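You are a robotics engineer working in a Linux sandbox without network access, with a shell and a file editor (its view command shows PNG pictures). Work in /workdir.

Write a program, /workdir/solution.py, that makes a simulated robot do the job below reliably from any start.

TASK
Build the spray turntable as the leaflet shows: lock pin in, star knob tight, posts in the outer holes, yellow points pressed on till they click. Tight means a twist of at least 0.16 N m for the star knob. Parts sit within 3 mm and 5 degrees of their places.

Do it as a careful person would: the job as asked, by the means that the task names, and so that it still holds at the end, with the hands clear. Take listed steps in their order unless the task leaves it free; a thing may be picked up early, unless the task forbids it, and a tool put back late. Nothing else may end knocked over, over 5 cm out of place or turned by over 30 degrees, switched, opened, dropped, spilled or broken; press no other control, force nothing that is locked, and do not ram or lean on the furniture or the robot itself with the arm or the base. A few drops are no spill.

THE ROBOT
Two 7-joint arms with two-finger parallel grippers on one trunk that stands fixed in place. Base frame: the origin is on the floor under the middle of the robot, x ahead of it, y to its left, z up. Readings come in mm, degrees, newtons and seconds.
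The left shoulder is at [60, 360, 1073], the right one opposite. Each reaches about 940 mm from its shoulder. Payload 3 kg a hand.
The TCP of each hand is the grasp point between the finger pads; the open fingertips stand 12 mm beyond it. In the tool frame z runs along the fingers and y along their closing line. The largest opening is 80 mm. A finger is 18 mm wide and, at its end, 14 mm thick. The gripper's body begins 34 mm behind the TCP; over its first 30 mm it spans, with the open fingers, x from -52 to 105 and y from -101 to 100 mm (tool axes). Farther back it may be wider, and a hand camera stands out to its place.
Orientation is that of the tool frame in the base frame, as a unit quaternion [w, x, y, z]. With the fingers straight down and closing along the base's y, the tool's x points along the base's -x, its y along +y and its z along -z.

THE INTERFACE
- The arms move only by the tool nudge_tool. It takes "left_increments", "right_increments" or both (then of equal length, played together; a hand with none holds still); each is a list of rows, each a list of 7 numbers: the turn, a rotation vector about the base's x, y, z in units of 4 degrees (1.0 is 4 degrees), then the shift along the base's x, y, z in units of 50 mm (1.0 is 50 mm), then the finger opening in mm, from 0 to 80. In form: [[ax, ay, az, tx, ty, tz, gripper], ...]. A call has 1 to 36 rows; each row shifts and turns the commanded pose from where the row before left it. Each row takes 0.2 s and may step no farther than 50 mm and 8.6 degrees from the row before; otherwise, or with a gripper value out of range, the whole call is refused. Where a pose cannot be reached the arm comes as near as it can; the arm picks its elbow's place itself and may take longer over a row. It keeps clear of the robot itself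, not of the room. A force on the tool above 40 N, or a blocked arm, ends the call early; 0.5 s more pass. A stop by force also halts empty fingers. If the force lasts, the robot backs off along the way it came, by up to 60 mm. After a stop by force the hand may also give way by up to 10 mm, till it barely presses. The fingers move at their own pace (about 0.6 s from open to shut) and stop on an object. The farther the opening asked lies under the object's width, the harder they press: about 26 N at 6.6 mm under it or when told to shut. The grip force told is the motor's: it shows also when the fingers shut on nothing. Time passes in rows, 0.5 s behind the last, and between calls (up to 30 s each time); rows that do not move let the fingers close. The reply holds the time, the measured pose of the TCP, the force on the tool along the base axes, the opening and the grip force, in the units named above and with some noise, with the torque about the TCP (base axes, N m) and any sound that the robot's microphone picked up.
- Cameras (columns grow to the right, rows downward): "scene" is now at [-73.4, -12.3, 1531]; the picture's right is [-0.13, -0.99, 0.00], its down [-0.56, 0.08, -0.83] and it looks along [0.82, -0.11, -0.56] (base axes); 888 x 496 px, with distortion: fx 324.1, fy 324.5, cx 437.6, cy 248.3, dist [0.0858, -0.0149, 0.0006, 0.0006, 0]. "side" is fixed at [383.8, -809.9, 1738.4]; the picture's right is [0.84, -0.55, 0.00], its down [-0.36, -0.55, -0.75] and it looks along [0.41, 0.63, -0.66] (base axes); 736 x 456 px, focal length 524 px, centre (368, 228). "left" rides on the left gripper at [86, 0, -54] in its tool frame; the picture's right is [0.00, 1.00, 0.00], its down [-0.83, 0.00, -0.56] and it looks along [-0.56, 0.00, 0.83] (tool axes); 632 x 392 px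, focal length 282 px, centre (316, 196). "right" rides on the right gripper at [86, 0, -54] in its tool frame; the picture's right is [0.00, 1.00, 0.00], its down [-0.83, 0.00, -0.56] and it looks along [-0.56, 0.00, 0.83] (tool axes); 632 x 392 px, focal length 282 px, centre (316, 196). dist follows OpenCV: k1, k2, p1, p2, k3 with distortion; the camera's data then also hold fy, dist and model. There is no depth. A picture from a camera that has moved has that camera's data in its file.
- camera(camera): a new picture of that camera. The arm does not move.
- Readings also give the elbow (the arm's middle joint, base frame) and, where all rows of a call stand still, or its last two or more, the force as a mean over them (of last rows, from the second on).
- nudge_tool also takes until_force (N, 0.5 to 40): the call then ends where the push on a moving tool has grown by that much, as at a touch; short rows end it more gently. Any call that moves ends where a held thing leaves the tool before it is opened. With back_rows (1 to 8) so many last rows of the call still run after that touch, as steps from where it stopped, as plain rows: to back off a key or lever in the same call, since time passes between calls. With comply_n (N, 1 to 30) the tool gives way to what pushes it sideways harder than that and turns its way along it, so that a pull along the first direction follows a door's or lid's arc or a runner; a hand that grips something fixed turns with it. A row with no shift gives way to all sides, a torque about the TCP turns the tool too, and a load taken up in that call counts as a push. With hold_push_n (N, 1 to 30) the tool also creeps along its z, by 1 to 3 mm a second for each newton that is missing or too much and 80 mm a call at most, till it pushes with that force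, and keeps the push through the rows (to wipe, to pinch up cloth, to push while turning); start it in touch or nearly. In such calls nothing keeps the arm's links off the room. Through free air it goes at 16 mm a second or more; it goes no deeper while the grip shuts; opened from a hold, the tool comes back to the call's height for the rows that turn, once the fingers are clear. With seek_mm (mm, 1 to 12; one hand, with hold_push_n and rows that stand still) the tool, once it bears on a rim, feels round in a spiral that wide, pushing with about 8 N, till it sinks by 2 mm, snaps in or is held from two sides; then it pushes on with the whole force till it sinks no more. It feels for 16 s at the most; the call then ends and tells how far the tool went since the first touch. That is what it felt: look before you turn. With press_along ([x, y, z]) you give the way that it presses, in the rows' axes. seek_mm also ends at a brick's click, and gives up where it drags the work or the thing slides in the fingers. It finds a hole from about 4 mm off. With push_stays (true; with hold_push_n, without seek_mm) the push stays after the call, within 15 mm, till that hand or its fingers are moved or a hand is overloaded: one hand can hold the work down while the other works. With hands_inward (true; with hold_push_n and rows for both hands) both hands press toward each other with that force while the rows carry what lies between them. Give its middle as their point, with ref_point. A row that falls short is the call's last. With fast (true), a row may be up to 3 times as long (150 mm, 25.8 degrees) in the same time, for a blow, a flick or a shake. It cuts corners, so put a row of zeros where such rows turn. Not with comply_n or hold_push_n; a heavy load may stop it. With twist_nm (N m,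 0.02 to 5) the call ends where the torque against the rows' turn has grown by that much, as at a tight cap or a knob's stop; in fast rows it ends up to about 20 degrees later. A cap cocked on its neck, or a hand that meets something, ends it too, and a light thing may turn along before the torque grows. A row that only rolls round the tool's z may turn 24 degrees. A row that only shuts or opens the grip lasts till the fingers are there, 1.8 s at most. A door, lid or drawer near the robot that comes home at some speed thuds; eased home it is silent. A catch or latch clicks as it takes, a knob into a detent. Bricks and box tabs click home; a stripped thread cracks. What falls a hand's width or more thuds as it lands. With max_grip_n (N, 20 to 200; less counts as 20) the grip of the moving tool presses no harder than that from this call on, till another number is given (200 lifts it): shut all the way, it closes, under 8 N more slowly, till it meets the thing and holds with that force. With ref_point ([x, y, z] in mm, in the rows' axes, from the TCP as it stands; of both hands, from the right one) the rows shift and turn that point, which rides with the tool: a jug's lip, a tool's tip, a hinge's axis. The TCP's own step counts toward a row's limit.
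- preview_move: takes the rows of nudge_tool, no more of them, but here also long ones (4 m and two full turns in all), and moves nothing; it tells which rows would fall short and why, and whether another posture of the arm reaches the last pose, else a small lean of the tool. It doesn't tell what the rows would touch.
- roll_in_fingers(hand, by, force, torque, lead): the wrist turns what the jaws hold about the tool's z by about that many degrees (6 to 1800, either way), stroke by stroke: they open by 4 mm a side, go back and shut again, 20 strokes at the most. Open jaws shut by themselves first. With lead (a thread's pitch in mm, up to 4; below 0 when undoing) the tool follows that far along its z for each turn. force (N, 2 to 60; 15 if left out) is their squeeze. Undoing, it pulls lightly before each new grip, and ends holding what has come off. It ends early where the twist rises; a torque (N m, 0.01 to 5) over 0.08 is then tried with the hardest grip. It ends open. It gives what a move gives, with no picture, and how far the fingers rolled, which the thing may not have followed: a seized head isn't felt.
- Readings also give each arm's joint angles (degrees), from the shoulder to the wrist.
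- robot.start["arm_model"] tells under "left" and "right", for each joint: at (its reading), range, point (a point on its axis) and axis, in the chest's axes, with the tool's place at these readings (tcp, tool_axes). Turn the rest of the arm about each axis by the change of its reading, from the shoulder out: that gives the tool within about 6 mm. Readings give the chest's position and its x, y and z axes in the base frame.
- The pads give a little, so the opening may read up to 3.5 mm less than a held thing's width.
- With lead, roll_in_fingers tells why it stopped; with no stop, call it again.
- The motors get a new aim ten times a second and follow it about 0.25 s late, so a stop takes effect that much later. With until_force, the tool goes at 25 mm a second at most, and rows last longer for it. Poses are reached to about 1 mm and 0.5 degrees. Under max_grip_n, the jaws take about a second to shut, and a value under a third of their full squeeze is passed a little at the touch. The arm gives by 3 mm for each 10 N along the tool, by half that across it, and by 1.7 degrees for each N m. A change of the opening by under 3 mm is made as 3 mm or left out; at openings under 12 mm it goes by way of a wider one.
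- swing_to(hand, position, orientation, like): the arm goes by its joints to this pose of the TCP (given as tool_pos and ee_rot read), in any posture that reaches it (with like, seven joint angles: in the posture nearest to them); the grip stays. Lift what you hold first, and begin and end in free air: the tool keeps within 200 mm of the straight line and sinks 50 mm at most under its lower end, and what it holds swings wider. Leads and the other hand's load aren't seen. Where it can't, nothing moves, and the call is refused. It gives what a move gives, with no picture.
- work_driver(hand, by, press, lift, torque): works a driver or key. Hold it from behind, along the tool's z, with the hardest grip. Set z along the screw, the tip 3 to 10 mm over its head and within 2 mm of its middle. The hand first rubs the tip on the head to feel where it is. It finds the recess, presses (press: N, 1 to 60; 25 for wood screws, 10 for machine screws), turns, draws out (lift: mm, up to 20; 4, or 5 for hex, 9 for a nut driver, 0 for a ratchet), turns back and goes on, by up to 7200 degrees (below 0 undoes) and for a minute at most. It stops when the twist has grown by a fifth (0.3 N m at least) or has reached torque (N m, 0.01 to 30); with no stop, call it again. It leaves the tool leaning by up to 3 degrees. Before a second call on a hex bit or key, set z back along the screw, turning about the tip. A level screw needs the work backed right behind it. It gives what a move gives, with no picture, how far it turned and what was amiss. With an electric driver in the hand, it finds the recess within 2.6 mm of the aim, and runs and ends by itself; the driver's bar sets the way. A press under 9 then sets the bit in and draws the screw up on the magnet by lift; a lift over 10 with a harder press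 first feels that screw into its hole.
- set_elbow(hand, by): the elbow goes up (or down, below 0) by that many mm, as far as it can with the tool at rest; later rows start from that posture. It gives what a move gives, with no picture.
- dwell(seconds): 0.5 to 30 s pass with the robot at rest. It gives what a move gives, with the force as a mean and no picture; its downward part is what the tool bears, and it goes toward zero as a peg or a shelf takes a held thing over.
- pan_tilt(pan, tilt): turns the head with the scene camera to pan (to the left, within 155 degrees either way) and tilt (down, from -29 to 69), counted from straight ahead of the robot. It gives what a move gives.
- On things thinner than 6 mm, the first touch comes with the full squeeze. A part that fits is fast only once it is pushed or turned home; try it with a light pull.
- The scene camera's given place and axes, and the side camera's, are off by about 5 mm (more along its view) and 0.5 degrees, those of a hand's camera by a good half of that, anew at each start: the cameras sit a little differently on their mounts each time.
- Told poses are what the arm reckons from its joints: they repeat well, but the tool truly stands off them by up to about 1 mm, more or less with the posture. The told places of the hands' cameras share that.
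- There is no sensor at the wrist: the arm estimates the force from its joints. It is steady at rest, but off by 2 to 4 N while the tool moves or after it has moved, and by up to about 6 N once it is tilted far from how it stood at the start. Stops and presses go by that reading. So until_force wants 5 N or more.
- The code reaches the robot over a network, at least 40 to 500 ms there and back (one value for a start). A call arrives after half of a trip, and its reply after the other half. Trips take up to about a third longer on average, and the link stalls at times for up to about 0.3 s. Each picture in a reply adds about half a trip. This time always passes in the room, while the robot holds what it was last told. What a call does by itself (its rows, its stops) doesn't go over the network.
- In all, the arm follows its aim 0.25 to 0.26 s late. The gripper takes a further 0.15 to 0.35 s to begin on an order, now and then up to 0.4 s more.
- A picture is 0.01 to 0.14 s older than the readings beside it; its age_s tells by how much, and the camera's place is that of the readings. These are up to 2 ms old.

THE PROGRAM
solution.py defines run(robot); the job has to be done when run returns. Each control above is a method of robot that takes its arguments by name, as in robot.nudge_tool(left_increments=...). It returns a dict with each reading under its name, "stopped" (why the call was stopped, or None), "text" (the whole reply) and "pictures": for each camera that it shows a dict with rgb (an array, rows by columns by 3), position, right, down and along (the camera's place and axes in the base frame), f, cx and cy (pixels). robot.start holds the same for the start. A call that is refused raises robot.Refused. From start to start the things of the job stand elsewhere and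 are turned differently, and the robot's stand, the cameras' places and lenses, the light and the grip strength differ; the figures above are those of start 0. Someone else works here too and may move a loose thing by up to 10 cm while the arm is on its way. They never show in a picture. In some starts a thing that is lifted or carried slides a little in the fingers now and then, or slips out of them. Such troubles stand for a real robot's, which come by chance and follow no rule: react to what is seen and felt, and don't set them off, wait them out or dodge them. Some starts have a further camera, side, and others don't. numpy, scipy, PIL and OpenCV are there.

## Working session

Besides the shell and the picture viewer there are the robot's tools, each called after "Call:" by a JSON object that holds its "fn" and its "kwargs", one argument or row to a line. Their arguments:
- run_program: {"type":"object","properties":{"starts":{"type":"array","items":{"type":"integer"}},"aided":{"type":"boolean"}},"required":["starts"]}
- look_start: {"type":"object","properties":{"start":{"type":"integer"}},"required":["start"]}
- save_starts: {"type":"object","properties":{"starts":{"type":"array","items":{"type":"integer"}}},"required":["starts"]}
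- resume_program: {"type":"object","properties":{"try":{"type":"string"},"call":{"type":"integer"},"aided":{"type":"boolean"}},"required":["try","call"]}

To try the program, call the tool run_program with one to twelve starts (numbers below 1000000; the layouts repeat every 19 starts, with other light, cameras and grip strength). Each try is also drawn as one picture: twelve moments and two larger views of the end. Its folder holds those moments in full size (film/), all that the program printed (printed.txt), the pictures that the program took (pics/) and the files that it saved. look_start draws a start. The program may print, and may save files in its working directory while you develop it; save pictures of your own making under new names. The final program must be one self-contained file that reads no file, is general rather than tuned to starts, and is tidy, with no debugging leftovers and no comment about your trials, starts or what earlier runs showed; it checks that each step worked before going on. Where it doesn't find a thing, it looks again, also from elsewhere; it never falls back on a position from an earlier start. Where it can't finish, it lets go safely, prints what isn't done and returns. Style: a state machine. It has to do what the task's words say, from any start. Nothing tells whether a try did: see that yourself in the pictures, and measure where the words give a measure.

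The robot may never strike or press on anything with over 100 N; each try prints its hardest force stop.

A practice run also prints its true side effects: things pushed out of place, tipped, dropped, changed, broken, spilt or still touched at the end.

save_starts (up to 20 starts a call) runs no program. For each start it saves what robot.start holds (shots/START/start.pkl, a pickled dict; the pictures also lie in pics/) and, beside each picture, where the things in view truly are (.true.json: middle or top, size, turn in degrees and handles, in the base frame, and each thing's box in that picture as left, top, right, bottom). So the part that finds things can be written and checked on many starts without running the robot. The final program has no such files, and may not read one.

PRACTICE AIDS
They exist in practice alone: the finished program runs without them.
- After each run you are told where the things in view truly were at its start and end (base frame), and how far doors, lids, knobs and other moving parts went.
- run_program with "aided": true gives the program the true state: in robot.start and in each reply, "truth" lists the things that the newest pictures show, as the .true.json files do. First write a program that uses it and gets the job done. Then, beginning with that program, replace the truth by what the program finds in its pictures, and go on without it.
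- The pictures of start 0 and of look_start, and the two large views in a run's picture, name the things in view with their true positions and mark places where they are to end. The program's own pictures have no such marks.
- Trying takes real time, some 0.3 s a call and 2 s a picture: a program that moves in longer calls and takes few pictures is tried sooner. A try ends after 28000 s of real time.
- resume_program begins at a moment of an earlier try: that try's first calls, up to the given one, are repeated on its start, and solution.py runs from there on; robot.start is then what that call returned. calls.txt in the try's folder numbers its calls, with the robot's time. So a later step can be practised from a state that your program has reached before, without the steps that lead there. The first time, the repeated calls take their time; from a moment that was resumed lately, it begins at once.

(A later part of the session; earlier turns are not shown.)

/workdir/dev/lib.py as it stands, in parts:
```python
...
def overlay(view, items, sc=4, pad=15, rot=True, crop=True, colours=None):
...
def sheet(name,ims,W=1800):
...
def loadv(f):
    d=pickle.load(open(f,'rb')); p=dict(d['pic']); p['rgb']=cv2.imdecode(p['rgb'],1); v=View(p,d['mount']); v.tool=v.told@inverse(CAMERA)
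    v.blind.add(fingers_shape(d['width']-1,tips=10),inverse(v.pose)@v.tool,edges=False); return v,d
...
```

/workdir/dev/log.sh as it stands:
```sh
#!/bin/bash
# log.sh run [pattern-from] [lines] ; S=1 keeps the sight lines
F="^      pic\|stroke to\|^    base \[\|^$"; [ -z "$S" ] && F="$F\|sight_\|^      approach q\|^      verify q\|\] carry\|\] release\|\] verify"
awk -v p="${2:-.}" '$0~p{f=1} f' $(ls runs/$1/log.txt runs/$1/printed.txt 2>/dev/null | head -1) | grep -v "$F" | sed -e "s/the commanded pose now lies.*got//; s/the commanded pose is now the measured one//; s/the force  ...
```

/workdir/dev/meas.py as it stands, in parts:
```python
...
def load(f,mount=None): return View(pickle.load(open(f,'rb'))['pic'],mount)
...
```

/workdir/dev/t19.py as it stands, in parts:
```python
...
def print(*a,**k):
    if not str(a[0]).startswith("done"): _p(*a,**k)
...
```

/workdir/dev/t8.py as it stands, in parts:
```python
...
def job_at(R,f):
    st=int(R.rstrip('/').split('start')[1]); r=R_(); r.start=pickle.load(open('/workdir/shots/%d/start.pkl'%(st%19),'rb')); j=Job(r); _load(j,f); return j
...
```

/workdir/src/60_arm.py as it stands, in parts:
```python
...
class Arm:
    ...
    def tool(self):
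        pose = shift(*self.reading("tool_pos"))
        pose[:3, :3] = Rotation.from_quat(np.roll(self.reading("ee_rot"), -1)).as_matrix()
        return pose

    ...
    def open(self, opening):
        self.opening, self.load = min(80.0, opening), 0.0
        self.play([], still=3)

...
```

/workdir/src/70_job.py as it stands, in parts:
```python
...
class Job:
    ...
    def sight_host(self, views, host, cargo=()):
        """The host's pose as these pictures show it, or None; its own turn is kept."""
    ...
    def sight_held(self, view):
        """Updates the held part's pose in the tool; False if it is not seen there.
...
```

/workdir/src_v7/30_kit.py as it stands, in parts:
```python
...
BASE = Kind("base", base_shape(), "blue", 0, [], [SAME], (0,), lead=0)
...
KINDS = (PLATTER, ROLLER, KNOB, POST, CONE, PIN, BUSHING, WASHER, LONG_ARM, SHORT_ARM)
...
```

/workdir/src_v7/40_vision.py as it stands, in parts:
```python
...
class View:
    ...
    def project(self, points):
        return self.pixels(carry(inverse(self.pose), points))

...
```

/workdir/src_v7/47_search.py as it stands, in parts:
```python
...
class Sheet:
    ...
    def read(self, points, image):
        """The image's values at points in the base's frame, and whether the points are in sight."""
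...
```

```bash
cd /workdir; S=1 dev/log.sh 029_start102 "== post 4" 110 | grep -v "pushed_base\|JOINTS" | cut -c1-200
```

```text
[569 t1070 c0.1] choose == post 4 in its outer hole: right cost 0.5 grip [ 0. 0. 29.] yaw -0 lean 0 -> yaw 29 lean 0
 approach q0.73 d [-0.63 0.55 -0. ] r [ 0. -0. 0.01]
[572 t1075 c0.2] approach 
[577 t1083 c0.0] grasp w 20.0 gf 40 q [-38. 35. 48. 91. -28. 67. 16.]
[580 t1090 c0.1] carry 
 sight_held q0.60 d [ 0.86 0.49 -0.17] r [ 0.53 -0.9 0. ]
 sight_held q0.66 d [ 1.48 0.93 -0.8 ] r [ 0.59 -0.67 0. ]
 sight_host q0.78 d [-0.07 -0.22 -0. ] r [-0. 0. 0.24]
[585 t1094 c0.2] align inhand [-0.07 0.01 -0.1 -0.04 -1.04 -0. ] seat [-0.07 -0.22 -0. ]
 sight_held q0.62 d [ 0.21 0.11 -0.16] r [ 0.03 -0.09 0. ]
 sight_held q0.64 d [ 0.55 0.11 -0.59] r [-0.35 0.17 -0. ]
[587 t1098 c0.1] insert inhand [-0.06 0.02 -0.08 -0.02 -1.14 -0. ] seat [-0.07 -0.22 -0. ] at [ 0.94 -0.04 0.38] q [-36. 12. 69. 112. -13. 65. 9.]
[591 t1104 c0.0] release 
 sight_host q0.80 d [ 0.15 -0.19 -0.01] r [-0. 0. 0.22]
 verify q0.70 d [ 0.16 -0.05 -0.43] r [-0.03 -0.18 0. ]
done: post 4 in its outer hole
[592 t1104 c0.1] verify 
[592 t1104 c0.3] choose == point 1 clicked on: right cost 4.1 grip [ 0. 0. 13.] yaw 14 lean 0 -> yaw 29 lean 0
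 approach q0.78 d [ 0.24 -0.01 0. ] r [-0. 0. -0.01]
[595 t1108 c0.1] approach 
[600 t1116 c0.0] grasp w 22.8 gf 39 q [-54. 1. 61. 131. -1. 49. -6.]
[603 t1122 c0.1] carry 
 sight_held q0.61 d [0.52 0.18 0.32] r [ 0.18 -0.34 0. ]
 sight_held q0.74 d [1. 0.5 0.48] r [ 1.29 -2.21 0. ]
 sight_host q0.63 d [ 0.04 -0.07 -0.02] r [-0. -0. 0.]
[608 t1127 c0.1] align inhand [-0.39 -0.06 -0.57 -0.08 -2.56 -0. ] seat [ 0.04 -0.07 -0.02]
 #609 ["row 9 (right hand): TOUCH; "] [748.6, -87.5, 1100.6] [-0.3, -0.3, 0.9]
 #610 SEEK ['the right : [2.4, 1.6, -8.0]', 'heard: thud, thud, thud', 'row 3 (right hand): SANK; '] [751.0, -85.7, 1092.0] [-2.0, -0.8, 2.4]
 sight_held q0.66 d [0.05 0.59 0.38] r [-0.11 0.15 0. ]
 sight_held q0.71 d [ 0.24 0.67 -0.38] r [-1.7 2.86 0.05]
[611 t1144 c0.1] insert inhand [-0.68 0.44 -1. -0.05 -2.38 -0. ] seat [ 0.04 -0.07 -0.02] at [ 2.16 2.04 -0.02] q [ 0. 51. 46. 49. -33. 94. 4.]
 #618 [] ['heard: snap'] [750.9, -86.0, 1090.1] [-2.4, -0.4, 18.5]
[618 t1153 c0.0] click 
[622 t1160 c0.0] release 
 sight_host q0.75 d [ 1.13 -0.65 0. ] r [-0. -0. 0.]
 verify q0.83 d [-0.36 0.04 -0. ] r [-0.23 0.17 -0. ]
done: point 1 clicked on
[623 t1160 c0.0] verify 
[623 t1160 c0.1] choose == point 2 clicked on: right cost 2.9 grip [ 0. 0. 13.] yaw -9 lean 0 -> yaw 29 lean 0
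 approach q0.85 d [-0.74 -0.41 0. ] r [ 0. -0. -0.]
[626 t1166 c0.1] approach 
[636 t1180 c0.0] grasp w 22.9 gf 39 q [-35. 24. 45. 106. -21. 58. 28.]
[639 t1187 c0.1] carry 
 sight_held q0.89 d [0.33 0.28 0.88] r [-0.06 0.12 -0. ]
 sight_host q0.62 d [-0.31 0.43 -0.03] r [ 0. -0. 0.]
[645 t1192 c0.1] align inhand [-0.55 0.08 -0.81 -0.01 0.14 0. ] seat [-0.32 0.43 -0.03]
 sight_held q0.85 d [-0.15 -0.08 0.12] r [0.01 0.05 0. ]
[647 t1195 c0.0] insert inhand [-0.56 0.08 -0.82 -0.04 0.18 0. ] seat [-0.32 0.43 -0.03] at [ 0.52 -0.25 0.94] q [ 3. 43. 51. 67. -32. 84. 20.]
 #652 [] ['heard: snap'] [657.0, 47.0, 1091.9] [-0.5, -0.1, 17.2]
[652 t1201 c0.0] click 
[656 t1208 c0.0] release 
 sight_host q0.82 d [-0.26 -0.03 -0.01] r [ 0. -0. 0.]
 verify q0.85 d [-0.35 -0.26 0.2 ] r [ 0. 0.22 -0. ]
done: point 2 clicked on
[657 t1208 c0.0] verify 
[657 t1208 c0.1] choose == point 3 clicked on: right cost 2.4 grip [ 0. 0. 13.] yaw 22 lean 0 -> yaw 14 lean 0
 approach q0.81 d [-0.07 0.1 0. ] r [ 0. 0. -0.]
[660 t1214 c0.1] approach 
[666 t1224 c0.0] grasp w 22.6 gf 39 q [-48. 16. 57. 119. -16. 53. -4.]
[669 t1229 c0.1] carry 
 sight_held q0.85 d [0.93 0.29 0.34] r [ 0.09 -0.39 -0. ]
 sight_host q0.61 d [ 0.91 -0.43 -0.02] r [ 0. -0. 0.]
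[673 t1232 c0.0] align inhand [-0.44 0.06 -0.65 0. -0.4 0. ] seat [ 0.91 -0.43 -0.02]
 #674 ["row 11 (right hand): TOUCH; "] [653.9, -217.4, 1094.1] [-0.2, 0.4, 1.5]
 sight_held q0.90 d [ 0.38 0.1 -0.15] r [ 0.09 -0.35 0. ]
[675 t1236 c0.0] insert inhand [-0.47 0.06 -0.69 -0. -0.76 0. ] seat [ 0.91 -0.43 -0.02] at [0.81 0.34 1.8 ] q [-38. 18. 58. 102. -16. 70. 10.]
 #681 [] ['heard: snap'] [654.0, -216.9, 1092.7] [-1.0, 0.1, 18.1]
[681 t1243 c0.0] click 
[685 t1250 c0.0] release 
 sight_host q0.89 d [ 0.77 -0.21 -0. ] r [ 0. -0. 0.]
 verify q0.87 d [-0.41 -0.16 0.26] r [ 0.03 0.01 -0. ]
done: point 3 clicked on
[686 t1250 c0.0] verify 
[686 t1250 c0.0] choose == point 4 clicked on: right cost 5.9 grip [ 0.52 0. 15.95] yaw 165 lean 10 -> yaw 29 lean 10
 approach q0.85 d [-2.81 0.09 -0. ] r [-0. 0. 0.]
[689 t1256 c0.1] approach 
[698 t1270 c0.0] grasp w 22.6 gf 39 q [ -42. 37. 58. 100. -44. 56. -134.]
[701 t1277 c0.1] carry 
 sight_held q0.75 d [0.31 0.36 0.66] r [-0.11 0.05 0. ]
 sight_host q0.16 d [-0.48 0.23 -0. ] r [-0. -0. -0.]
[705 t1280 c0.0] align inhand [-0.45 0.19 -0.66 0.07 0.09 0.01] seat [0. 0. 0.]
 sight_held q0.81 d [-0.36 -0.32 0.37] r [-0.45 0.76 0. ]
[707 t1283 c0.0] insert inhand [-0.52 0.09 -0.74 0.1 0.98 0.02] seat [0. 0. 0.] at [ 0.21 -0.33 -2.21] q [-14. 13. 47. 101. -9. 80. 6.]
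click: no post is felt under the point
[711 t1288 c0.0] recover 
[711 t1288 c0.0] put_away 
[714 t1295 c0.1] carry 
 sight_held q0.69 d [-0.23 -0.19 -0.1 ] r [ 0.16 0.21 -0. ]
 sight_held q0.85 d [-0.27 -0.04 -0.04] r [ 0.83 0.91 -0.01]
 #722 ["row 17 (right hand): TOUCH; "] [736.7, -298.0, 991.2] [0.2, -0.8, 0.1]
[722 t1313 c0.1] set_down 
[726 t1318 c0.0] release 
[738 t1334 c3.1] survey 
 SEARCH post 0.08; post 0.08; post 0.14; post 0.07; post 0.08; post 0.08 missing ['post']
[782 t1393 c5.0] survey 
 SEARCH post 0.00; post 0.00; post 0.00; post 0.00; post 0.00; post 0.00 missing ['post']
[782 t1393 c0.0] choose 
[826 t1453 c5.9] survey 
 SEARCH post 0.00; post 0.00; post 0.00; post 0.00; post 0.00; post 0.00 missing ['post']
[826 t1453 c0.0] choose 
```

```bash
cd /workdir && S=1 dev/log.sh 029_start108 "== point 1" 150 | grep -v "pushed_base\|JOINTS\|approach\|\] carry\|\] release\|\] verify" | cut -c1-200 | head -90
```

```text
[766 t1385 c0.4] choose == point 1 clicked on: right cost 12.8 grip [-1.5 0. 15.6] yaw 14 lean 30 -> yaw 29 lean 30
[775 t1400 c0.0] grasp w 22.6 gf 44 q [-46. 32. 56. 115. -52. 24. 30.]
 sight_held q0.67 d [-0.23 -0.29 0.84] r [ 0.42 -0.72 -0. ]
 sight_held q0.84 d [0.42 0.06 1.12] r [ 1.82 -3.59 -0.01]
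 sight_host q0.60 d [ 1.12 -0.16 0.05] r [-0. 0. -0.]
 sight_held q0.88 d [-0.27 -0.12 0.05] r [ 0.01 -0.01 0. ]
 sight_host q0.64 d [ 0.93 -0.07 0.03] r [-0. 0. -0.]
[784 t1412 c0.2] align inhand [-0.51 -0.11 -0.85 0.14 -4.04 -0.07] seat [ 0.93 -0.07 0.03]
 #785 ["row 10 (right hand): TOUCH; "] [849.7, -37.6, 1103.5] [-1.6, -3.0, 0.4]
 #786 SEEK ['the right : [2.7, 0.7, 0.1]'] [852.1, -37.0, 1103.6] [-4.1, 0.0, 8.7]
 sight_held q0.84 d [-0.28 -0.11 0.01] r [ 0.13 -0.23 -0. ]
the point stopped 8.7 mm short of its seat
[788 t1434 c0.1] insert inhand [-0.49 -0.08 -0.83 0.14 -4.3 -0.07] seat [ 0.93 -0.07 0.03] at [ 3.69 -1. 12.04] q [ 1. 59. 50. 43. -43. 64. 4.]
 sight_held q0.85 d [-0.29 -0.15 0.05] r [-0.01 0.02 0. ]
 sight_host q0.57 d [1.34 0.03 0.04] r [-0. -0. -0.]
 sight_held q0.84 d [-0.26 -0.18 0.03] r [ 0.05 -0.1 -0. ]
 sight_host q0.63 d [1.49 0.12 0.02] r [-0. -0. 0.]
[794 t1439 c0.1] align inhand [-0.5 -0.12 -0.84 0.14 -4.38 -0.07] seat [1.49 0.12 0.02]
 #795 ["row 9 (right hand): TOUCH; "] [851.8, -36.7, 1102.9] [-0.6, -2.8, 2.8]
 #796 SEEK ['the right : [1.3, 1.6, -0.1]'] [852.7, -34.6, 1096.2] [-3.3, -2.0, 7.1]
 sight_held q0.77 d [-0.21 -0.01 0.02] r [ 0.3 -0.55 -0. ]
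[797 t1459 c0.1] insert inhand [-0.47 -0.03 -0.82 0.15 -5.01 -0.07] seat [1.49 0.12 0.02] at [2.61 2.53 1.34] q [ 2. 59. 48. 44. -41. 63. 4.]
 #802 [] ['heard: snap'] [852.6, -34.4, 1094.8] [-4.7, -1.8, 16.2]
[802 t1466 c0.0] click 
 sight_host q0.83 d [ 0.97 -0.11 0.01] r [-0. -0. 0.]
 verify q0.82 d [-0.26 0.14 0.35] r [ 0.46 -0.22 -0. ]
done: point 1 clicked on
[807 t1473 c0.2] choose == point 2 clicked on: right cost 11.5 grip [-1.03 0. 15.82] yaw 4 lean 20 -> yaw 30 lean 20
[817 t1491 c0.0] grasp w 23.0 gf 44 q [-28. 13. 39. 124. -22. 27. 23.]
 sight_held q0.77 d [-0.11 -0.13 0.8 ] r [ 0.26 -0.45 0. ]
 sight_host q0.76 d [ 1.73 -0.02 0.01] r [ 0. -0. -0.]
[826 t1504 c0.1] align inhand [-0.37 -0.07 -0.61 -0. -0.53 0. ] seat [ 1.73 -0.02 0.01]
 sight_held q0.79 d [-0.43 -0.25 0.16] r [ 0.28 -0.46 -0. ]
[828 t1507 c0.0] insert inhand [-0.37 -0.1 -0.63 -0.01 -1.07 0.01] seat [ 1.73 -0.02 0.01] at [0.29 0.18 1.29] q [ 16. 54. 39. 46. -35. 68. 14.]
 #834 [] ['heard: snap'] [757.0, 96.9, 1095.0] [-0.6, -2.6, 17.7]
[834 t1515 c0.0] click 
 sight_host q0.53 d [1.99 0.2 0.02] r [-0. -0. -0.]
 verify q0.22 d [ 0.11 -0.27 -2.18] r [ 0.84 0.34 -0. ]
verify: the point is not seen to be home
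[840 t1524 c0.0] recover 
survey: the right arm did not reach its pose
[844 t1535 c0.0] recover 
[886 t1590 c5.7] survey 
 point [-13.33 123.54 126.34] lean 14 
 SEARCH point 0.00; point 0.00; point 0.00; point 0.25; point 0.00; point 0.70 missing []
[886 t1590 c0.1] choose == point 2 clicked on: left cost 1.8 grip [ 0. 0. 10.] yaw -101 lean 10 -> yaw -15 lean 10
[897 t1617 c0.0] grasp w 23.1 gf 44 q [ 50. 35. -39. 75. 20. 68. -84.]
 sight_held q0.64 d [ 0.04 -0.49 -0.13] r [ 0. -0.02 -0. ]
 sight_held q0.85 d [ 2.13 -0.86 -0.71] r [-0.85 -3.19 -0.01]
 sight_host q0.19 d [ 0.22 -0.2 0. ] r [ 0. -0. 0.]
 sight_held q0.68 d [ 0.56 -0.25 -0.18] r [0.04 0.17 0. ]
 sight_held q0.85 d [ 1.21 -0.41 -0.65] r [ 0.29 0.68 -0. ]
 sight_host q0.05 d [0.37 0.26 0.01] r [-0. 0. -0.]
[909 t1631 c0.2] align inhand [ 0.03 -0.25 0.03 -0.1 -2.57 0.02] seat [0. 0. 0.]
 #910 ["row 5 (left hand): TOUCH; "] [756.3, 97.3, 1104.9] [0.0, -0.8, 3.1]
 #911 ["row 7 (left hand): TOUCH; "] [756.0, 97.3, 1104.9] [0.1, -0.9, 2.5]
 #912 SEEK ['the left : [-0.8, -0.5, -13.6]', 'row 3 (left hand): SANK; '] [755.1, 97.1, 1091.1] [-0.7, -1.9, 3.9]
 sight_held q0.70 d [ 0.55 -0.22 -0.22] r [ 0.04 0.15 -0. ]
 sight_held q0.87 d [ 1.69 -0.5 -0.67] r [-0.26 -0.9 0.01]
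[913 t1639 c0.1] insert inhand [ 0.03 -0.22 0.03 -0.08 -3.51 0.01] seat [0. 0. 0.] at [-1.09 -0.21 0.87] q [ 53. 40. -48. 73. 31. 71. -9.]
the point did not click
[926 t1656 c0.1] click 
 #928 [] ['heard: thud'] [755.8, 97.2, 1088.5] [-0.6, -0.8, 1.9]
 sight_host q0.86 d [ 0.51 -0.93 -0. ] r [-0. -0. 0.]
 verify q0.83 d [-0.1 -0.09 -0.32] r [ 0.05 -0.2 -0. ]
verify: the point is not seen to be home
[932 t1668 c0.0] recover 
[944 t1681 c1.3] survey 
 point [ -3.32 131.49 121. ] lean 0 
 SEARCH missing []
[944 t1681 c0.2] choose == point 2 clicked on: left cost 1.3 grip [ 0. 0. 10.] yaw -15 lean 10 -> yaw -15 lean 10
[952 t1695 c0.0] grasp w 22.5 gf 44 q [ 54. 39. -48. 74. 29. 69. -8.]
the point did not click
[964 t1711 c0.1] click 
 sight_host q0.85 d [ 0.41 -1.55 -0. ] r [-0. -0. 0.]
 verify q0.83 d [-0.1 -0.07 -0.33] r [ 0.04 -0.2 -0. ]
done: point 2 clicked on
[969 t1721 c0.1] choose == point 3 clicked on: right cost 2.9 grip [ 0. 0. 13.] yaw -13 lean 0 -> yaw 15 lean 0
[985 t1752 c0.0] grasp w 22.8 gf 44 q [-1. 38. 14. 76. -9. 67. 26.]
 sight_held q0.77 d [-0.12 -0.05 0.4 ] r [-0.05 0.23 0. ]
 sight_host q0.10 d [2.02 0.8 0.02] r [-0. 0. -0.]
[991 t1760 c0.1] align inhand [-0.16 -0.03 -0.26 -0.01 0.23 0. ] seat [0. 0. 0.]
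 sight_held q0.80 d [-0.32 -0.15 0.22] r [-0.11 0.33 0. ]
[993 t1763 c0.0] insert inhand [-0.18 -0.1 -0.3 0.01 0.58 -0. ] seat [0. 0. 0.] at [-0.14 0.1 -2.7 ] q [ 0. 34. 22. 69. -13. 78. 6.]
click: no post is felt under the point
[997 t1768 c0.0] recover 
[997 t1768 c0.0] put_away 
 sight_held q0.73 d [-0.56 0.06 0.42] r [0.06 0.35 0. ]
 #1005 ["row 6 (right hand): TOUCH; "] [783.4, -247.3, 989.3] [-0.2, -0.5, 4.1]
[1005 t1786 c0.1] set_down 
```

```bash
cd /workdir && for r in runs/02[4789]*; do f=$r/log.txt; [ -f $f ] && awk -v r=$(basename $r) '/== /{s=$0; sub(/.*== /,"",s); sub(/:.*/,"",s)} /thud/{print r, s, substr($0,1,150)}' $f; done | sed -e "s/\['hold_push_n', 'seek_mm', 'press_along'\]/SEEK/; s/  */ /g" | cut -c1-190 | head -50
```

```text
024_start67 post 3 in its outer hole #509 [] ['heard: thud, thud'] [606.5, -268.0, 1070.4] [0.0, 0.2, 0.7]
027_start84 point 4 clicked on #988 [] ['heard: thud'] [705.7, -160.7, 1109.4] [-0.8, 0.1, -0.6]
027_start86 roller 1 in its fork #75 [] ['heard: thud, thud'] [616.1, -57.6, 1049.6] [-0.3, -0.4, 0.1]
027_start88 point 4 clicked on #809 [] ['heard: thud'] [684.0, -121.3, 1125.0] [0.9, 1.4, 1.1]
027_start88 point 4 clicked on #810 [] ['heard: thud'] [684.1, -121.4, 1125.0] [1.0, 1.2, 1.0]
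027_start89 long arm in the hub #418 [] ['heard: thud'] [749.0, -100.2, 1104.5] [-1.1, 0.0, 1.1]
027_start93 long arm in the hub #560 ['until_force'] ['heard: thud, thud, thud'] [681.4, -138.2, 1099.0] [1.0, 1.4, 1.2]
027_start97 point 3 clicked on #695 [] ['heard: thud'] [182.4, -664.1, 1110.8] [0.7, -0.5, -0.3]
029_start102 point 1 clicked on #610 SEEK ['the right tool went since the first touch: [2.4, 1.6, -8.0]', 'heard: thud, thud, thud', 'stopp
029_start108 point 2 clicked on #928 [] ['heard: thud'] [755.8, 97.2, 1088.5] [-0.6, -0.8, 1.9]
```

```bash
cd /workdir && cat > dev/cones.py <<'EOF'
import re,glob,sys,numpy as np
# per insert: last align line, and where the part ended relative to goal, in tool axes
what=sys.argv[1]
for f in sorted(glob.glob('/workdir/runs/02[4789]_*/log.txt')+glob.glob('/workdir/runs/0[3-9]*/log.txt')):
    cur=None;seek='';host=''
    for l in open(f):
        m=re.search(r'== (.*?): (\w+) cost.*grip \[(.*?)\].*-> yaw (-?\d+) lean (\d+) mounting (\w+)',l)
        if m: cur=m; seek=''
        if 'sight_host' in l: host=l.split('sight_host')[1].split('r [')[0].strip()
        if 'since the first touch' in l: seek=re.search(r'touch: (\[.*?\])',l).group(1)
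        if '] insert inhand' in l and cur and cur.group(1).startswith(what):
            v=lambda s: np.array(s.split(),float)
            ih=v(re.search(r'inhand \[(.*?)\]',l).group(1)); at=v(re.search(r' at \[(.*?)\]',l).group(1)); y=np.radians(float(cur.group(4)))
            al=at[0]*np.cos(y)+at[1]*np.sin(y); ac=-at[0]*np.sin(y)+at[1]*np.cos(y)
            if seek or len(sys.argv)>2: print(f.split('/')[-2],cur.group(1)[:7],cur.group(2)[0],'yaw',cur.group(4),'lean',cur.group(5),'ih %.1f %.1f r%.1f'%(ih[0],ih[2],ih[4]),'host',re.sub(' +',' ',host),'along %.1f across %.1f z %.1f'%(al,ac,at[2]),seek)
            seek=''
EOF
python3 dev/cones.py point; python3 dev/cones.py point all | wc -l; python3 dev/cones.py post; python3 dev/cones.py post all | wc -l
```

```text
027_start84 point 1 r yaw 29 lean 30 ih -0.6 -0.9 r-4.5 host q0.66 d [ 1.73 -0.37 0. ] along -0.5 across -0.4 z 12.8 [0.0, 0.6, 0.3]
027_start87 point 1 r yaw 29 lean 30 ih -0.4 -1.5 r-5.1 host q0.73 d [ 0.59 -0.39 0. ] along 2.6 across 1.5 z 2.4 [1.6, 2.2, -6.5]
027_start92 point 1 r yaw -165 lean 10 ih -0.6 -0.9 r0.0 host q0.76 d [-1.51 -0.66 0.01] along 0.9 across -0.2 z 0.3 [-0.8, -0.1, -6.8]
029_start100 point 1 r yaw 28 lean 30 ih -0.6 -0.9 r-5.2 host q0.70 d [ 0.45 -0.13 -0.01] along 0.3 across -1.5 z 11.0 [1.4, -1.2, -0.7]
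029_start100 point 1 r yaw 28 lean 30 ih -1.2 -2.1 r-10.2 host q0.59 d [ 0.31 -0.42 0.03] along 2.8 across -1.0 z 12.9 [-0.6, 1.2, -1.2]
029_start102 point 1 r yaw 29 lean 0 ih -0.7 -1.0 r-2.4 host q0.63 d [ 0.04 -0.07 -0.02] along 2.9 across 0.7 z -0.0 [2.4, 1.6, -8.0]
029_start108 point 1 r yaw 29 lean 30 ih -0.5 -0.8 r-4.3 host q0.64 d [ 0.93 -0.07 0.03] along 2.7 across -2.7 z 12.0 [2.7, 0.7, 0.1]
029_start108 point 1 r yaw 29 lean 30 ih -0.5 -0.8 r-5.0 host q0.63 d [1.49 0.12 0.02] along 3.5 across 0.9 z 1.3 [1.3, 1.6, -0.1]
029_start108 point 2 l yaw -15 lean 10 ih 0.0 0.0 r-3.5 host q0.05 d [0.37 0.26 0.01] along -1.0 across -0.5 z 0.9 [-0.8, -0.5, -13.6]
118
024_start65 post 1  r yaw 29 lean 20 ih 0.1 0.2 r0.4 host q0.65 d [-0.35 -0.81 -0.09] along 1.0 across -0.8 z -0.3 [0.4, 0.3, -0.1]
024_start65 post 2  r yaw 30 lean 20 ih -0.2 -0.3 r1.5 host q0.77 d [ 0.97 0.05 -0.01] along 2.9 across -1.9 z 0.3 [3.6, -0.4, -13.7]
024_start66 post 1  r yaw 15 lean 0 ih 0.1 0.1 r-1.1 host q0.63 d [ 0.19 0.05 -0.03] along 1.5 across 0.4 z -0.5 [1.2, 1.0, -13.9]
024_start67 post 1  r yaw 15 lean 0 ih -0.0 -0.0 r-0.2 host q0.80 d [ 0.41 -0.38 -0.01] along 1.2 across 2.7 z -0.5 [0.4, 3.1, -13.6]
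024_start69 post 2  r yaw 29 lean 10 ih -0.5 -0.7 r0.1 host q0.75 d [ 0.68 0.06 -0.04] along 3.5 across -2.4 z 0.4 [4.4, -0.6, -13.8]
024_start69 post 4  r yaw 27 lean 0 ih -0.5 -0.9 r-1.0 host q0.70 d [ 0.08 -0.17 -0.02] along 1.9 across 0.5 z 0.4 [1.4, 1.2, -13.8]
024_start70 post 4  r yaw 28 lean 0 ih -0.1 -0.1 r-0.9 host q0.72 d [-0.13 0.02 -0. ] along 1.7 across 0.5 z -0.2 [0.9, 0.3, -13.8]
024_start72 post 1  r yaw -1 lean 10 ih -0.0 -0.0 r0.7 host q0.84 d [-1.06 0.72 -0.02] along 2.3 across -1.2 z -0.6 [2.3, -1.3, -13.8]
024_start72 post 3  r yaw 14 lean 0 ih -0.3 -0.4 r-0.9 host q0.70 d [-0.56 0.32 -0.01] along 2.3 across -0.0 z -0.3 [1.9, 0.4, -13.8]
024_start78 post 1  r yaw -46 lean 0 ih -0.4 -0.6 r-0.9 host q0.83 d [0.51 0.3 0.02] along 2.1 across 3.3 z -0.1 [2.6, 1.4, -0.4]
024_start78 post 2  r yaw -16 lean 0 ih -0.6 -0.9 r-0.6 host q0.76 d [0.68 0.18 0.03] along 1.7 across -0.4 z -0.1 [1.5, -0.7, -13.9]
024_start78 post 3  r yaw -61 lean 0 ih -0.5 -0.8 r-1.1 host q0.77 d [ 0.41 0.72 -0.03] along 2.2 across 0.1 z 0.3 [0.8, -1.1, -13.9]
024_start81 post 2  r yaw 30 lean 20 ih -0.2 -0.3 r0.7 host q0.74 d [-0.55 -0.25 -0.05] along 3.4 across -1.8 z 0.2 [4.0, 0.4, -13.9]
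024_start81 post 3  r yaw 14 lean 0 ih -0.1 -0.1 r-0.7 host q0.72 d [-1.11 -0.15 -0.03] along 1.9 across 0.4 z -0.1 [0.9, 0.7, 0.0]
024_start83 post 4  r yaw 29 lean 0 ih -0.1 -0.1 r0.4 host q0.74 d [ 0.34 0.47 -0.01] along 1.1 across 0.2 z -0.6 [0.5, 0.6, -13.8]
027_start85 post 1  r yaw 13 lean 0 ih -0.8 -1.1 r-1.6 host q0.74 d [-1.13 -0.4 -0.03] along 1.1 across 0.4 z 0.4 [1.0, 0.3, -13.9]
027_start85 post 2  r yaw 44 lean 0 ih -0.4 -0.6 r-0.3 host q0.64 d [-0.12 -0.73 -0.03] along 2.2 across 1.8 z -0.6 [0.6, 2.9, -13.9]
027_start87 post 3  r yaw 14 lean 0 ih -0.2 -0.3 r-0.3 host q0.67 d [ 0.23 -0.29 0.02] along 1.5 across 0.4 z 0.1 [1.2, -0.2, -13.9]
027_start92 post 3  r yaw 15 lean 0 ih 0.2 0.3 r0.3 host q0.73 d [-0.69 0.1 0. ] along 1.0 across -0.9 z -0.6 [1.5, -1.0, -13.9]
027_start96 post 1  r yaw 14 lean 0 ih -0.5 -0.8 r-1.0 host q0.78 d [-0.23 -0.71 -0.02] along 1.6 across 1.0 z 0.3 [1.1, 1.5, -13.9]
027_start96 post 3  r yaw 14 lean 0 ih -0.5 -0.8 r-0.9 host q0.76 d [-0.38 -0.56 -0.04] along 1.7 across 0.2 z 0.2 [1.1, 0.5, -13.9]
027_start97 post 3  r yaw -59 lean 0 ih -0.3 -0.4 r-1.2 host q0.81 d [0.18 1.01 0. ] along 0.3 across -1.1 z 0.0 [-0.8, -0.4, 0.2]
027_start97 post 4  r yaw -45 lean 10 ih 0.0 0.0 r-1.3 host q0.77 d [ 0.31 -0.22 0. ] along 1.2 across 0.2 z -0.5 [0.7, -0.8, -13.7]
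029_start100 post 1  r yaw 30 lean 20 ih -0.3 -0.4 r0.2 host q0.78 d [-0.38 -0.12 -0.04] along 0.2 across -2.0 z -0.2 [1.4, -1.9, -13.8]
029_start100 post 2  r yaw 30 lean 20 ih -0.0 -0.1 r0.4 host q0.76 d [-0.71 -0.33 -0.05] along 3.5 across -0.5 z 0.3 [3.9, 1.2, -13.8]
029_start101 post 1  r yaw -2 lean 10 ih -0.1 -0.2 r0.7 host q0.79 d [ 0.26 -1.04 0.01] along 1.4 across -2.8 z -0.2 [1.4, -2.8, -13.9]
029_start102 post 1  r yaw -1 lean 10 ih -0.6 -0.9 r-0.1 host q0.84 d [-0.51 0.68 -0.02] along 2.5 across -0.2 z -0.3 [2.9, -1.0, -13.8]
029_start102 post 2  r yaw 29 lean 0 ih -0.4 -0.6 r-1.2 host q0.68 d [-1.43 -0.2 -0.04] along 1.9 across 1.0 z -0.1 [1.4, 1.4, -13.9]
029_start103 post 1  r yaw 29 lean 20 ih -0.1 -0.1 r-0.1 host q0.65 d [-0.59 -0.44 -0.08] along 2.0 across 1.0 z -0.1 [0.2, 1.5, -0.1]
029_start103 post 2  r yaw 30 lean 20 ih -0.5 -0.8 r0.7 host q0.64 d [-0.65 -0.18 -0.09] along 4.7 across -1.9 z 0.1 [5.2, 0.8, -13.8]
029_start105 post 1  r yaw 15 lean 0 ih -0.2 -0.3 r-0.4 host q0.72 d [0.69 0.87 0.03] along 2.3 across 1.1 z -0.5 [1.0, 1.7, 0.1]
029_start105 post 2  r yaw 30 lean 0 ih 0.1 0.1 r-0.3 host q0.70 d [0.97 1.37 0.06] along 2.7 across -1.4 z -0.4 [2.6, 0.2, -13.9]
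029_start105 post 4  r yaw 29 lean 0 ih 0.0 0.0 r0.2 host q0.67 d [0.54 1.16 0.02] along 1.2 across -0.3 z -0.2 [1.3, 0.2, -13.9]
029_start106 post 2  r yaw 29 lean 20 ih -0.3 -0.5 r1.0 host q0.73 d [0.41 0.76 0.06] along 3.0 across -2.0 z 0.5 [3.8, -0.8, -0.1]
029_start106 post 4  r yaw -2 lean 10 ih -0.3 -0.5 r0.0 host q0.72 d [0.56 0.15 0.01] along 1.5 across 0.2 z -0.1 [1.5, -0.3, -13.9]
029_start107 post 3  r yaw 15 lean 0 ih -0.6 -0.8 r-0.7 host q0.70 d [-0.43 0.56 0.02] along 1.4 across 0.5 z 0.4 [1.4, 1.3, -13.9]
029_start107 post 4  r yaw 30 lean 0 ih -0.2 -0.4 r-0.7 host q0.79 d [-0.09 0.32 -0. ] along 1.4 across -0.1 z -0.2 [1.2, 0.6, -13.8]
029_start116 post 1  r yaw -45 lean 0 ih 0.1 0.1 r-0.8 host q0.83 d [-0.81 -0.7 -0. ] along 1.7 across 0.6 z -0.3 [1.4, -0.3, -13.8]
029_start116 post 2  r yaw -14 lean 0 ih 0.0 0.0 r-0.2 host q0.79 d [-0.27 -0.88 -0.04] along 1.3 across 0.9 z -0.7 [1.0, 0.9, -14.0]
029_start116 post 3  r yaw -60 lean 0 ih 0.2 0.2 r-1.0 host q0.78 d [-0.34 0.03 -0.03] along 0.8 across 0.5 z -0.5 [0.6, 0.4, 0.1]
029_start98 post 1  r yaw -1 lean 10 ih -0.4 -0.6 r-0.9 host q0.81 d [-0.93 0.23 -0.02] along 1.9 across -2.0 z -0.1 [1.0, -2.3, -13.9]
123
```

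```bash
cd /workdir && ls runs/029_start102/v6[0-2]*.pkl runs/029_start108/v{78,83,84}*.pkl | tr '\n' ' '; cat dev/lib.py | head -60
```

```text
runs/029_start102/v604.pkl runs/029_start102/v611.pkl runs/029_start102/v623.pkl runs/029_start102/v626.pkl runs/029_start108/v783.pkl runs/029_start108/v787.pkl runs/029_start108/v789.pkl runs/029_start108/v839.pkl runs/029_start108/v848.pkl import pickle,sys,glob,json,time,os
for f in sorted(glob.glob('/workdir/src/*.py')): exec(compile(open(f).read(),f,'exec'))
np.set_printoptions(precision=2,suppress=True,linewidth=170)
def overlay(view, items, sc=4, pad=15, rot=True, crop=True, colours=None):
    im=cv2.resize(view.rgb[:,:,::-1].astype(np.uint8),None,fx=sc,fy=sc,interpolation=cv2.INTER_CUBIC)
    allp=[np.zeros((0,2))]
    for i,(shape,pose) in enumerate(items):
        _,px,_=visible_edges(view,shape,inverse(view.pose)@pose,limit=5000)
        allp.append(px)
        for p in px[::1 if sc>2 else 2]:
            q=np.round((p+0.5)*sc-0.5).astype(int); im[q[1],q[0]:q[0]+(2 if sc>2 else 1)]=colours[i] if colours else (0,255,0)
    allp=np.vstack(allp)
    if len(allp) and crop:
        lo=(np.maximum(allp.min(0)-pad,0)*sc).astype(int); hi=((allp.max(0)+pad)*sc).astype(int)
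        im=im[lo[1]:hi[1],lo[0]:hi[0]]
    return np.ascontiguousarray(im[::-1,::-1]) if rot else im
def sheet(name,ims,W=1800):
    rows=[];cur=[];w=0
    for i in ims:
        if i.shape[1]>W: i=i[:,:W]
        if w+i.shape[1]>W and cur: rows.append(cur);cur=[];w=0
        cur.append(i);w+=i.shape[1]
    rows.append(cur);out=[]
    for r in rows:
        H=max(i.shape[0] for i in r); m=np.hstack([np.pad(i,((0,H-i.shape[0]),(0,0),(0,0))) for i in r]); out.append(m)
    W=max(m.shape[1] for m in out)
    cv2.imwrite(f'/workdir/pics/{name}.png',np.vstack([np.pad(m,((0,0),(0,W-m.shape[1]),(0,0))) for m in out]))
LAYOUT={1:(605,-35),4:(605,-35),0:(755,-85),5:(755,-85),8:(755,-85),11:(755,-35),13:(755,-35),6:(705,-85),15:(705,-85),18:(705,-85),12:(705,-35),7:(655,-85),17:(655,-85),16:(655,15),3:(605,15),9:(605,-85),10:(605,-135),14:(605,-135)}
def true_base(start):
    k=start%19
    return shift(296.8,-558.3,976)@turn(z=-45) if k==2 else shift(*LAYOUT[k],976)
def true_parts(B):
    L=[(ROLLER,shift(-80,y,14)@turn(y=90)) for y in (211,269,327,385)]
    L+=[(BUSHING,shift(-10,385)),(PLATTER,shift(125,315)),(PIN,shift(-10,200,1)),(LONG_ARM,shift(50,-395)),(SHORT_ARM,shift(15,-335)),(WASHER,shift(-10,327,7)),(KNOB,shift(-10,262)@turn(z=90))]
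    L+=[(POST,shift(-85+56*i,-275,1)) for i in range(4)]+[(CONE,shift(-85+56*i,-212)) for i in range(4)]
    return [(k,B@p) for k,p in L]
def loadv(f):
    d=pickle.load(open(f,'rb')); p=dict(d['pic']); p['rgb']=cv2.imdecode(p['rgb'],1); v=View(p,d['mount']); v.tool=v.told@inverse(CAMERA)
    v.blind.add(fingers_shape(d['width']-1,tips=10),inverse(v.pose)@v.tool,edges=False); return v,d
def show(v,sc=1): return cv2.resize(np.ascontiguousarray(v.rgb[::-1,::-1,::-1]).astype(np.uint8),None,fx=sc,fy=sc,interpolation=cv2.INTER_CUBIC)
```

```bash
cd /workdir && grep -n "== post 2" -A14 runs/029_start103/log.txt | cut -c1-170 | tail -16; cat > dev/t20.py <<'EOF'
exec(open('/workdir/dev/lib.py').read())
# t20.py RUN:n ... zoom on the held part and its host, as fitted from this picture
NORUN=1; exec(open('/workdir/dev/t8.py').read())
ims=[]; K={k.name:k for k in KINDS+(BASE,)}
def setup(R,n):
    R='runs/'+R+'/'; s=max((f for f in glob.glob(R+'s*.pkl') if int(f.split('/s')[-1][:-4])<n),key=lambda f:int(f.split('/s')[-1][:-4]))
    j=job_at(R,s); v,d=loadv(R+'v%03d.pkl'%n); j.step=next(s for s in j.steps if s.name==d['step']); j.part=j.parts[d['part']]; j.held=d['held']
    return j,v,d
if 'NOSHOW' not in globals():
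  for a in sys.argv[1:]:
    R,n=a.split(':'); j,v,d=setup(R,int(n)); h0=v.tool@j.held
    j.sight_held(v); h=v.tool@j.held; host=j.sight_host([v],j.step.host.part,[(j.part.kind.shape,h)])
    v.rgb=255*(v.rgb/255)**0.7
    c=v.project(h[:3,3]); sc=5
    for it in ([],[(j.part.kind.shape,h),(j.step.host.part.kind.shape,host if host is not None else j.step.host.part.pose)]):
        im=overlay(v,it,sc=sc,crop=False,rot=False); x,y=(np.ravel(c)*sc).astype(int)
        ims.append(np.ascontiguousarray(im[max(y-420,0):y+300,x-220:x+220][::-1,::-1]))
  sheet('a',ims,W=1800)
EOF
python3 dev/t20.py 029_start108:783 029_start102:604
```

```text
376:[671 t1352 c0.2] choose == post 2 in its outer hole: right cost 4.8 grip [ 0.  0. 32.] yaw -45 lean 20 -> yaw 30 lean 20 mounting True
377-      JOINTS #672 nudge_tool right [-140.  -63.  115.   38.   62.   79.  -23.]
378-      pic 676
379-      approach q0.70 d [ 0.72 -1.16 -0.  ] r [-0. -0. -0.]
380-[676 t1366 c0.2] approach 
381-[681 t1376 c0.0] grasp w 19.5 gf 41 q [-102.  -63.   90.  117.   62.   58.   11.]
382-[684 t1385 c0.1] carry 
383-      pic 685
384-      sight_held q0.60 d [0.08 0.03 1.07] r [-0.23  0.32  0.  ]
385-      sight_held q0.61 d [-0.13 -0.13  0.93] r [-0.81  1.22  0.  ]
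386-      sight_host q0.64 d [-0.57  0.05 -0.09] r [-0.    0.   -1.83]
387-      pic 689
388-      sight_held q0.57 d [ 0.05 -0.02 -0.03] r [-0.07  0.04  0.  ]
389-      sight_held q0.60 d [-0.13 -0.16 -0.23] r [-0.68  1.03  0.  ]
390-      sight_host q0.66 d [-0.57  0.05 -0.07] r [-0.    0.   -0.02]
```

View /workdir/pics/a.png

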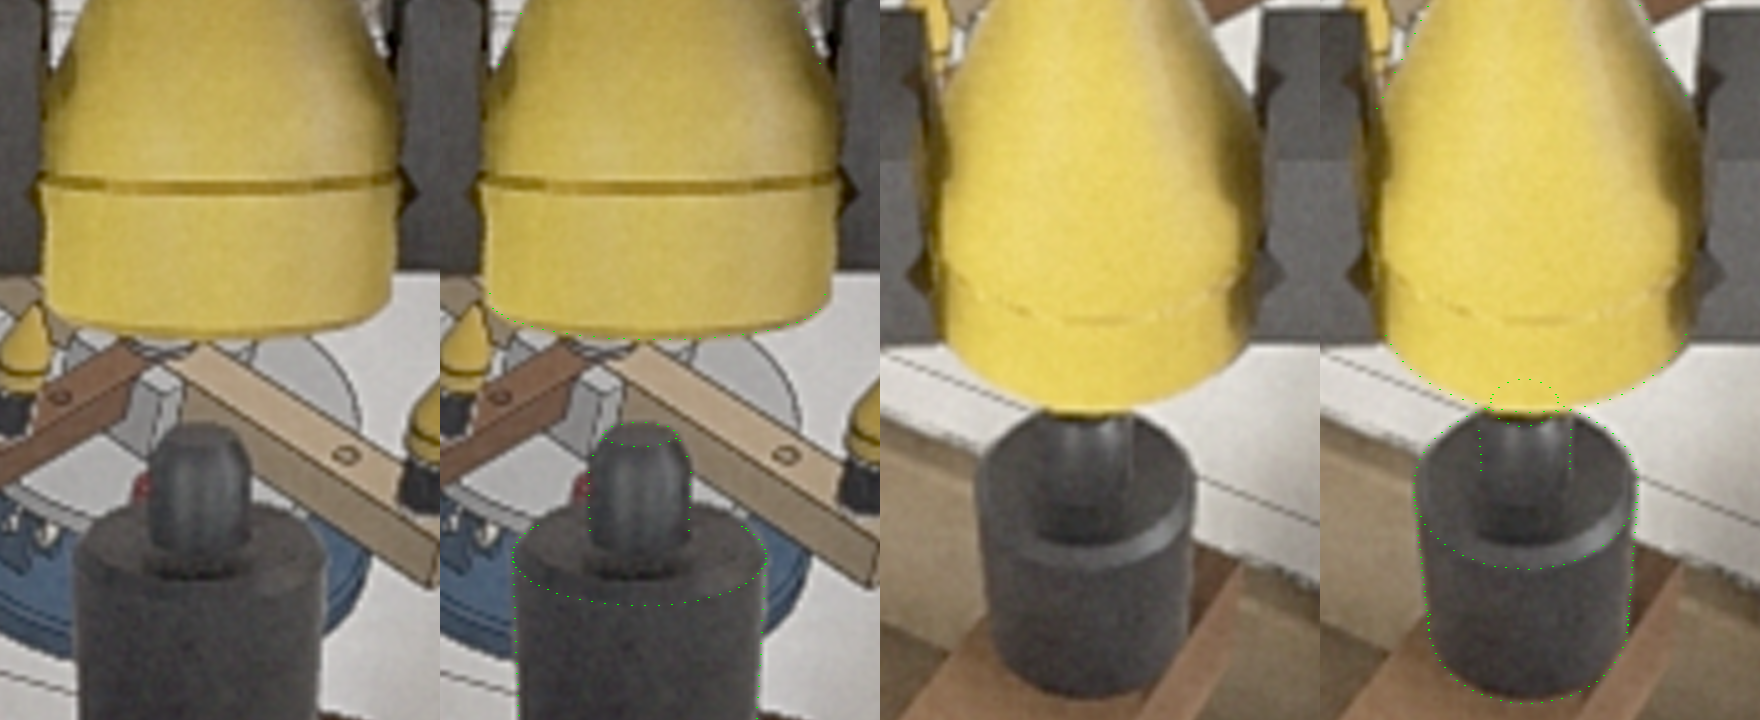

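```bash
cd /workdir && cat > /tmp/q.py <<'EOF'
import glob,pickle,collections
for R in sorted(glob.glob('/workdir/runs/0*')):
    fs=sorted(glob.glob(R+'/v*.pkl'))
    if not fs: continue
    d=pickle.load(open(fs[len(fs)//2],'rb'))
    if d.get('truth'):
        c=collections.Counter()
        for f in fs:
            d=pickle.load(open(f,'rb'))
            if d.get('state')=='align': c[d.get('kind')]+=1
        print(R[-12:],len(fs),c.get('post'),c.get('point'),list(d)[:12] if 0 else '')
        last=d
print(last['truth'][:2])
EOF
python3 /tmp/q.py; df -h /workdir | tail -1
```

```text
s/010_start1 43 None None 
s/011_start1 58 None None 
s/012_start0 94 None None 
s/012_start1 119 None None 
/012_start11 18 None None 
s/012_start2 42 None None 
s/013_start0 224 None None 
s/014_start0 77 None None 
s/015_start0 85 13 None 
s/016_start0 43 5 5 
/017_start20 134 None None 
/017_start21 91 4 4 
/017_start22 135 None None 
/017_start24 195 None None 
/017_start25 103 8 6 
/017_start26 96 5 4 
/017_start28 103 4 4 
/017_start29 98 4 5 
/017_start30 144 5 5 
/017_start31 110 None None 
/017_start33 171 8 20 
/017_start35 110 4 4 
[{'name': 'nylon roller', 'centre': [655.0, 77.0, 1008.0], 'size': [28.0, 28.0, 30.0], 'yaw': 0.0, 'tilt': 90, 'foot_top_z': [990.0, 1026.0]}, {'name': 'nylon roller', 'centre': [717.0, 15.0, 1008.0], 'size': [28.0, 28.0, 30.0], 'yaw': 90.0, 'tilt': 90, 'foot_top_z': [990.0, 1026.0]}]
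/dev/vda        252G  8.0G   74G  10% /
```

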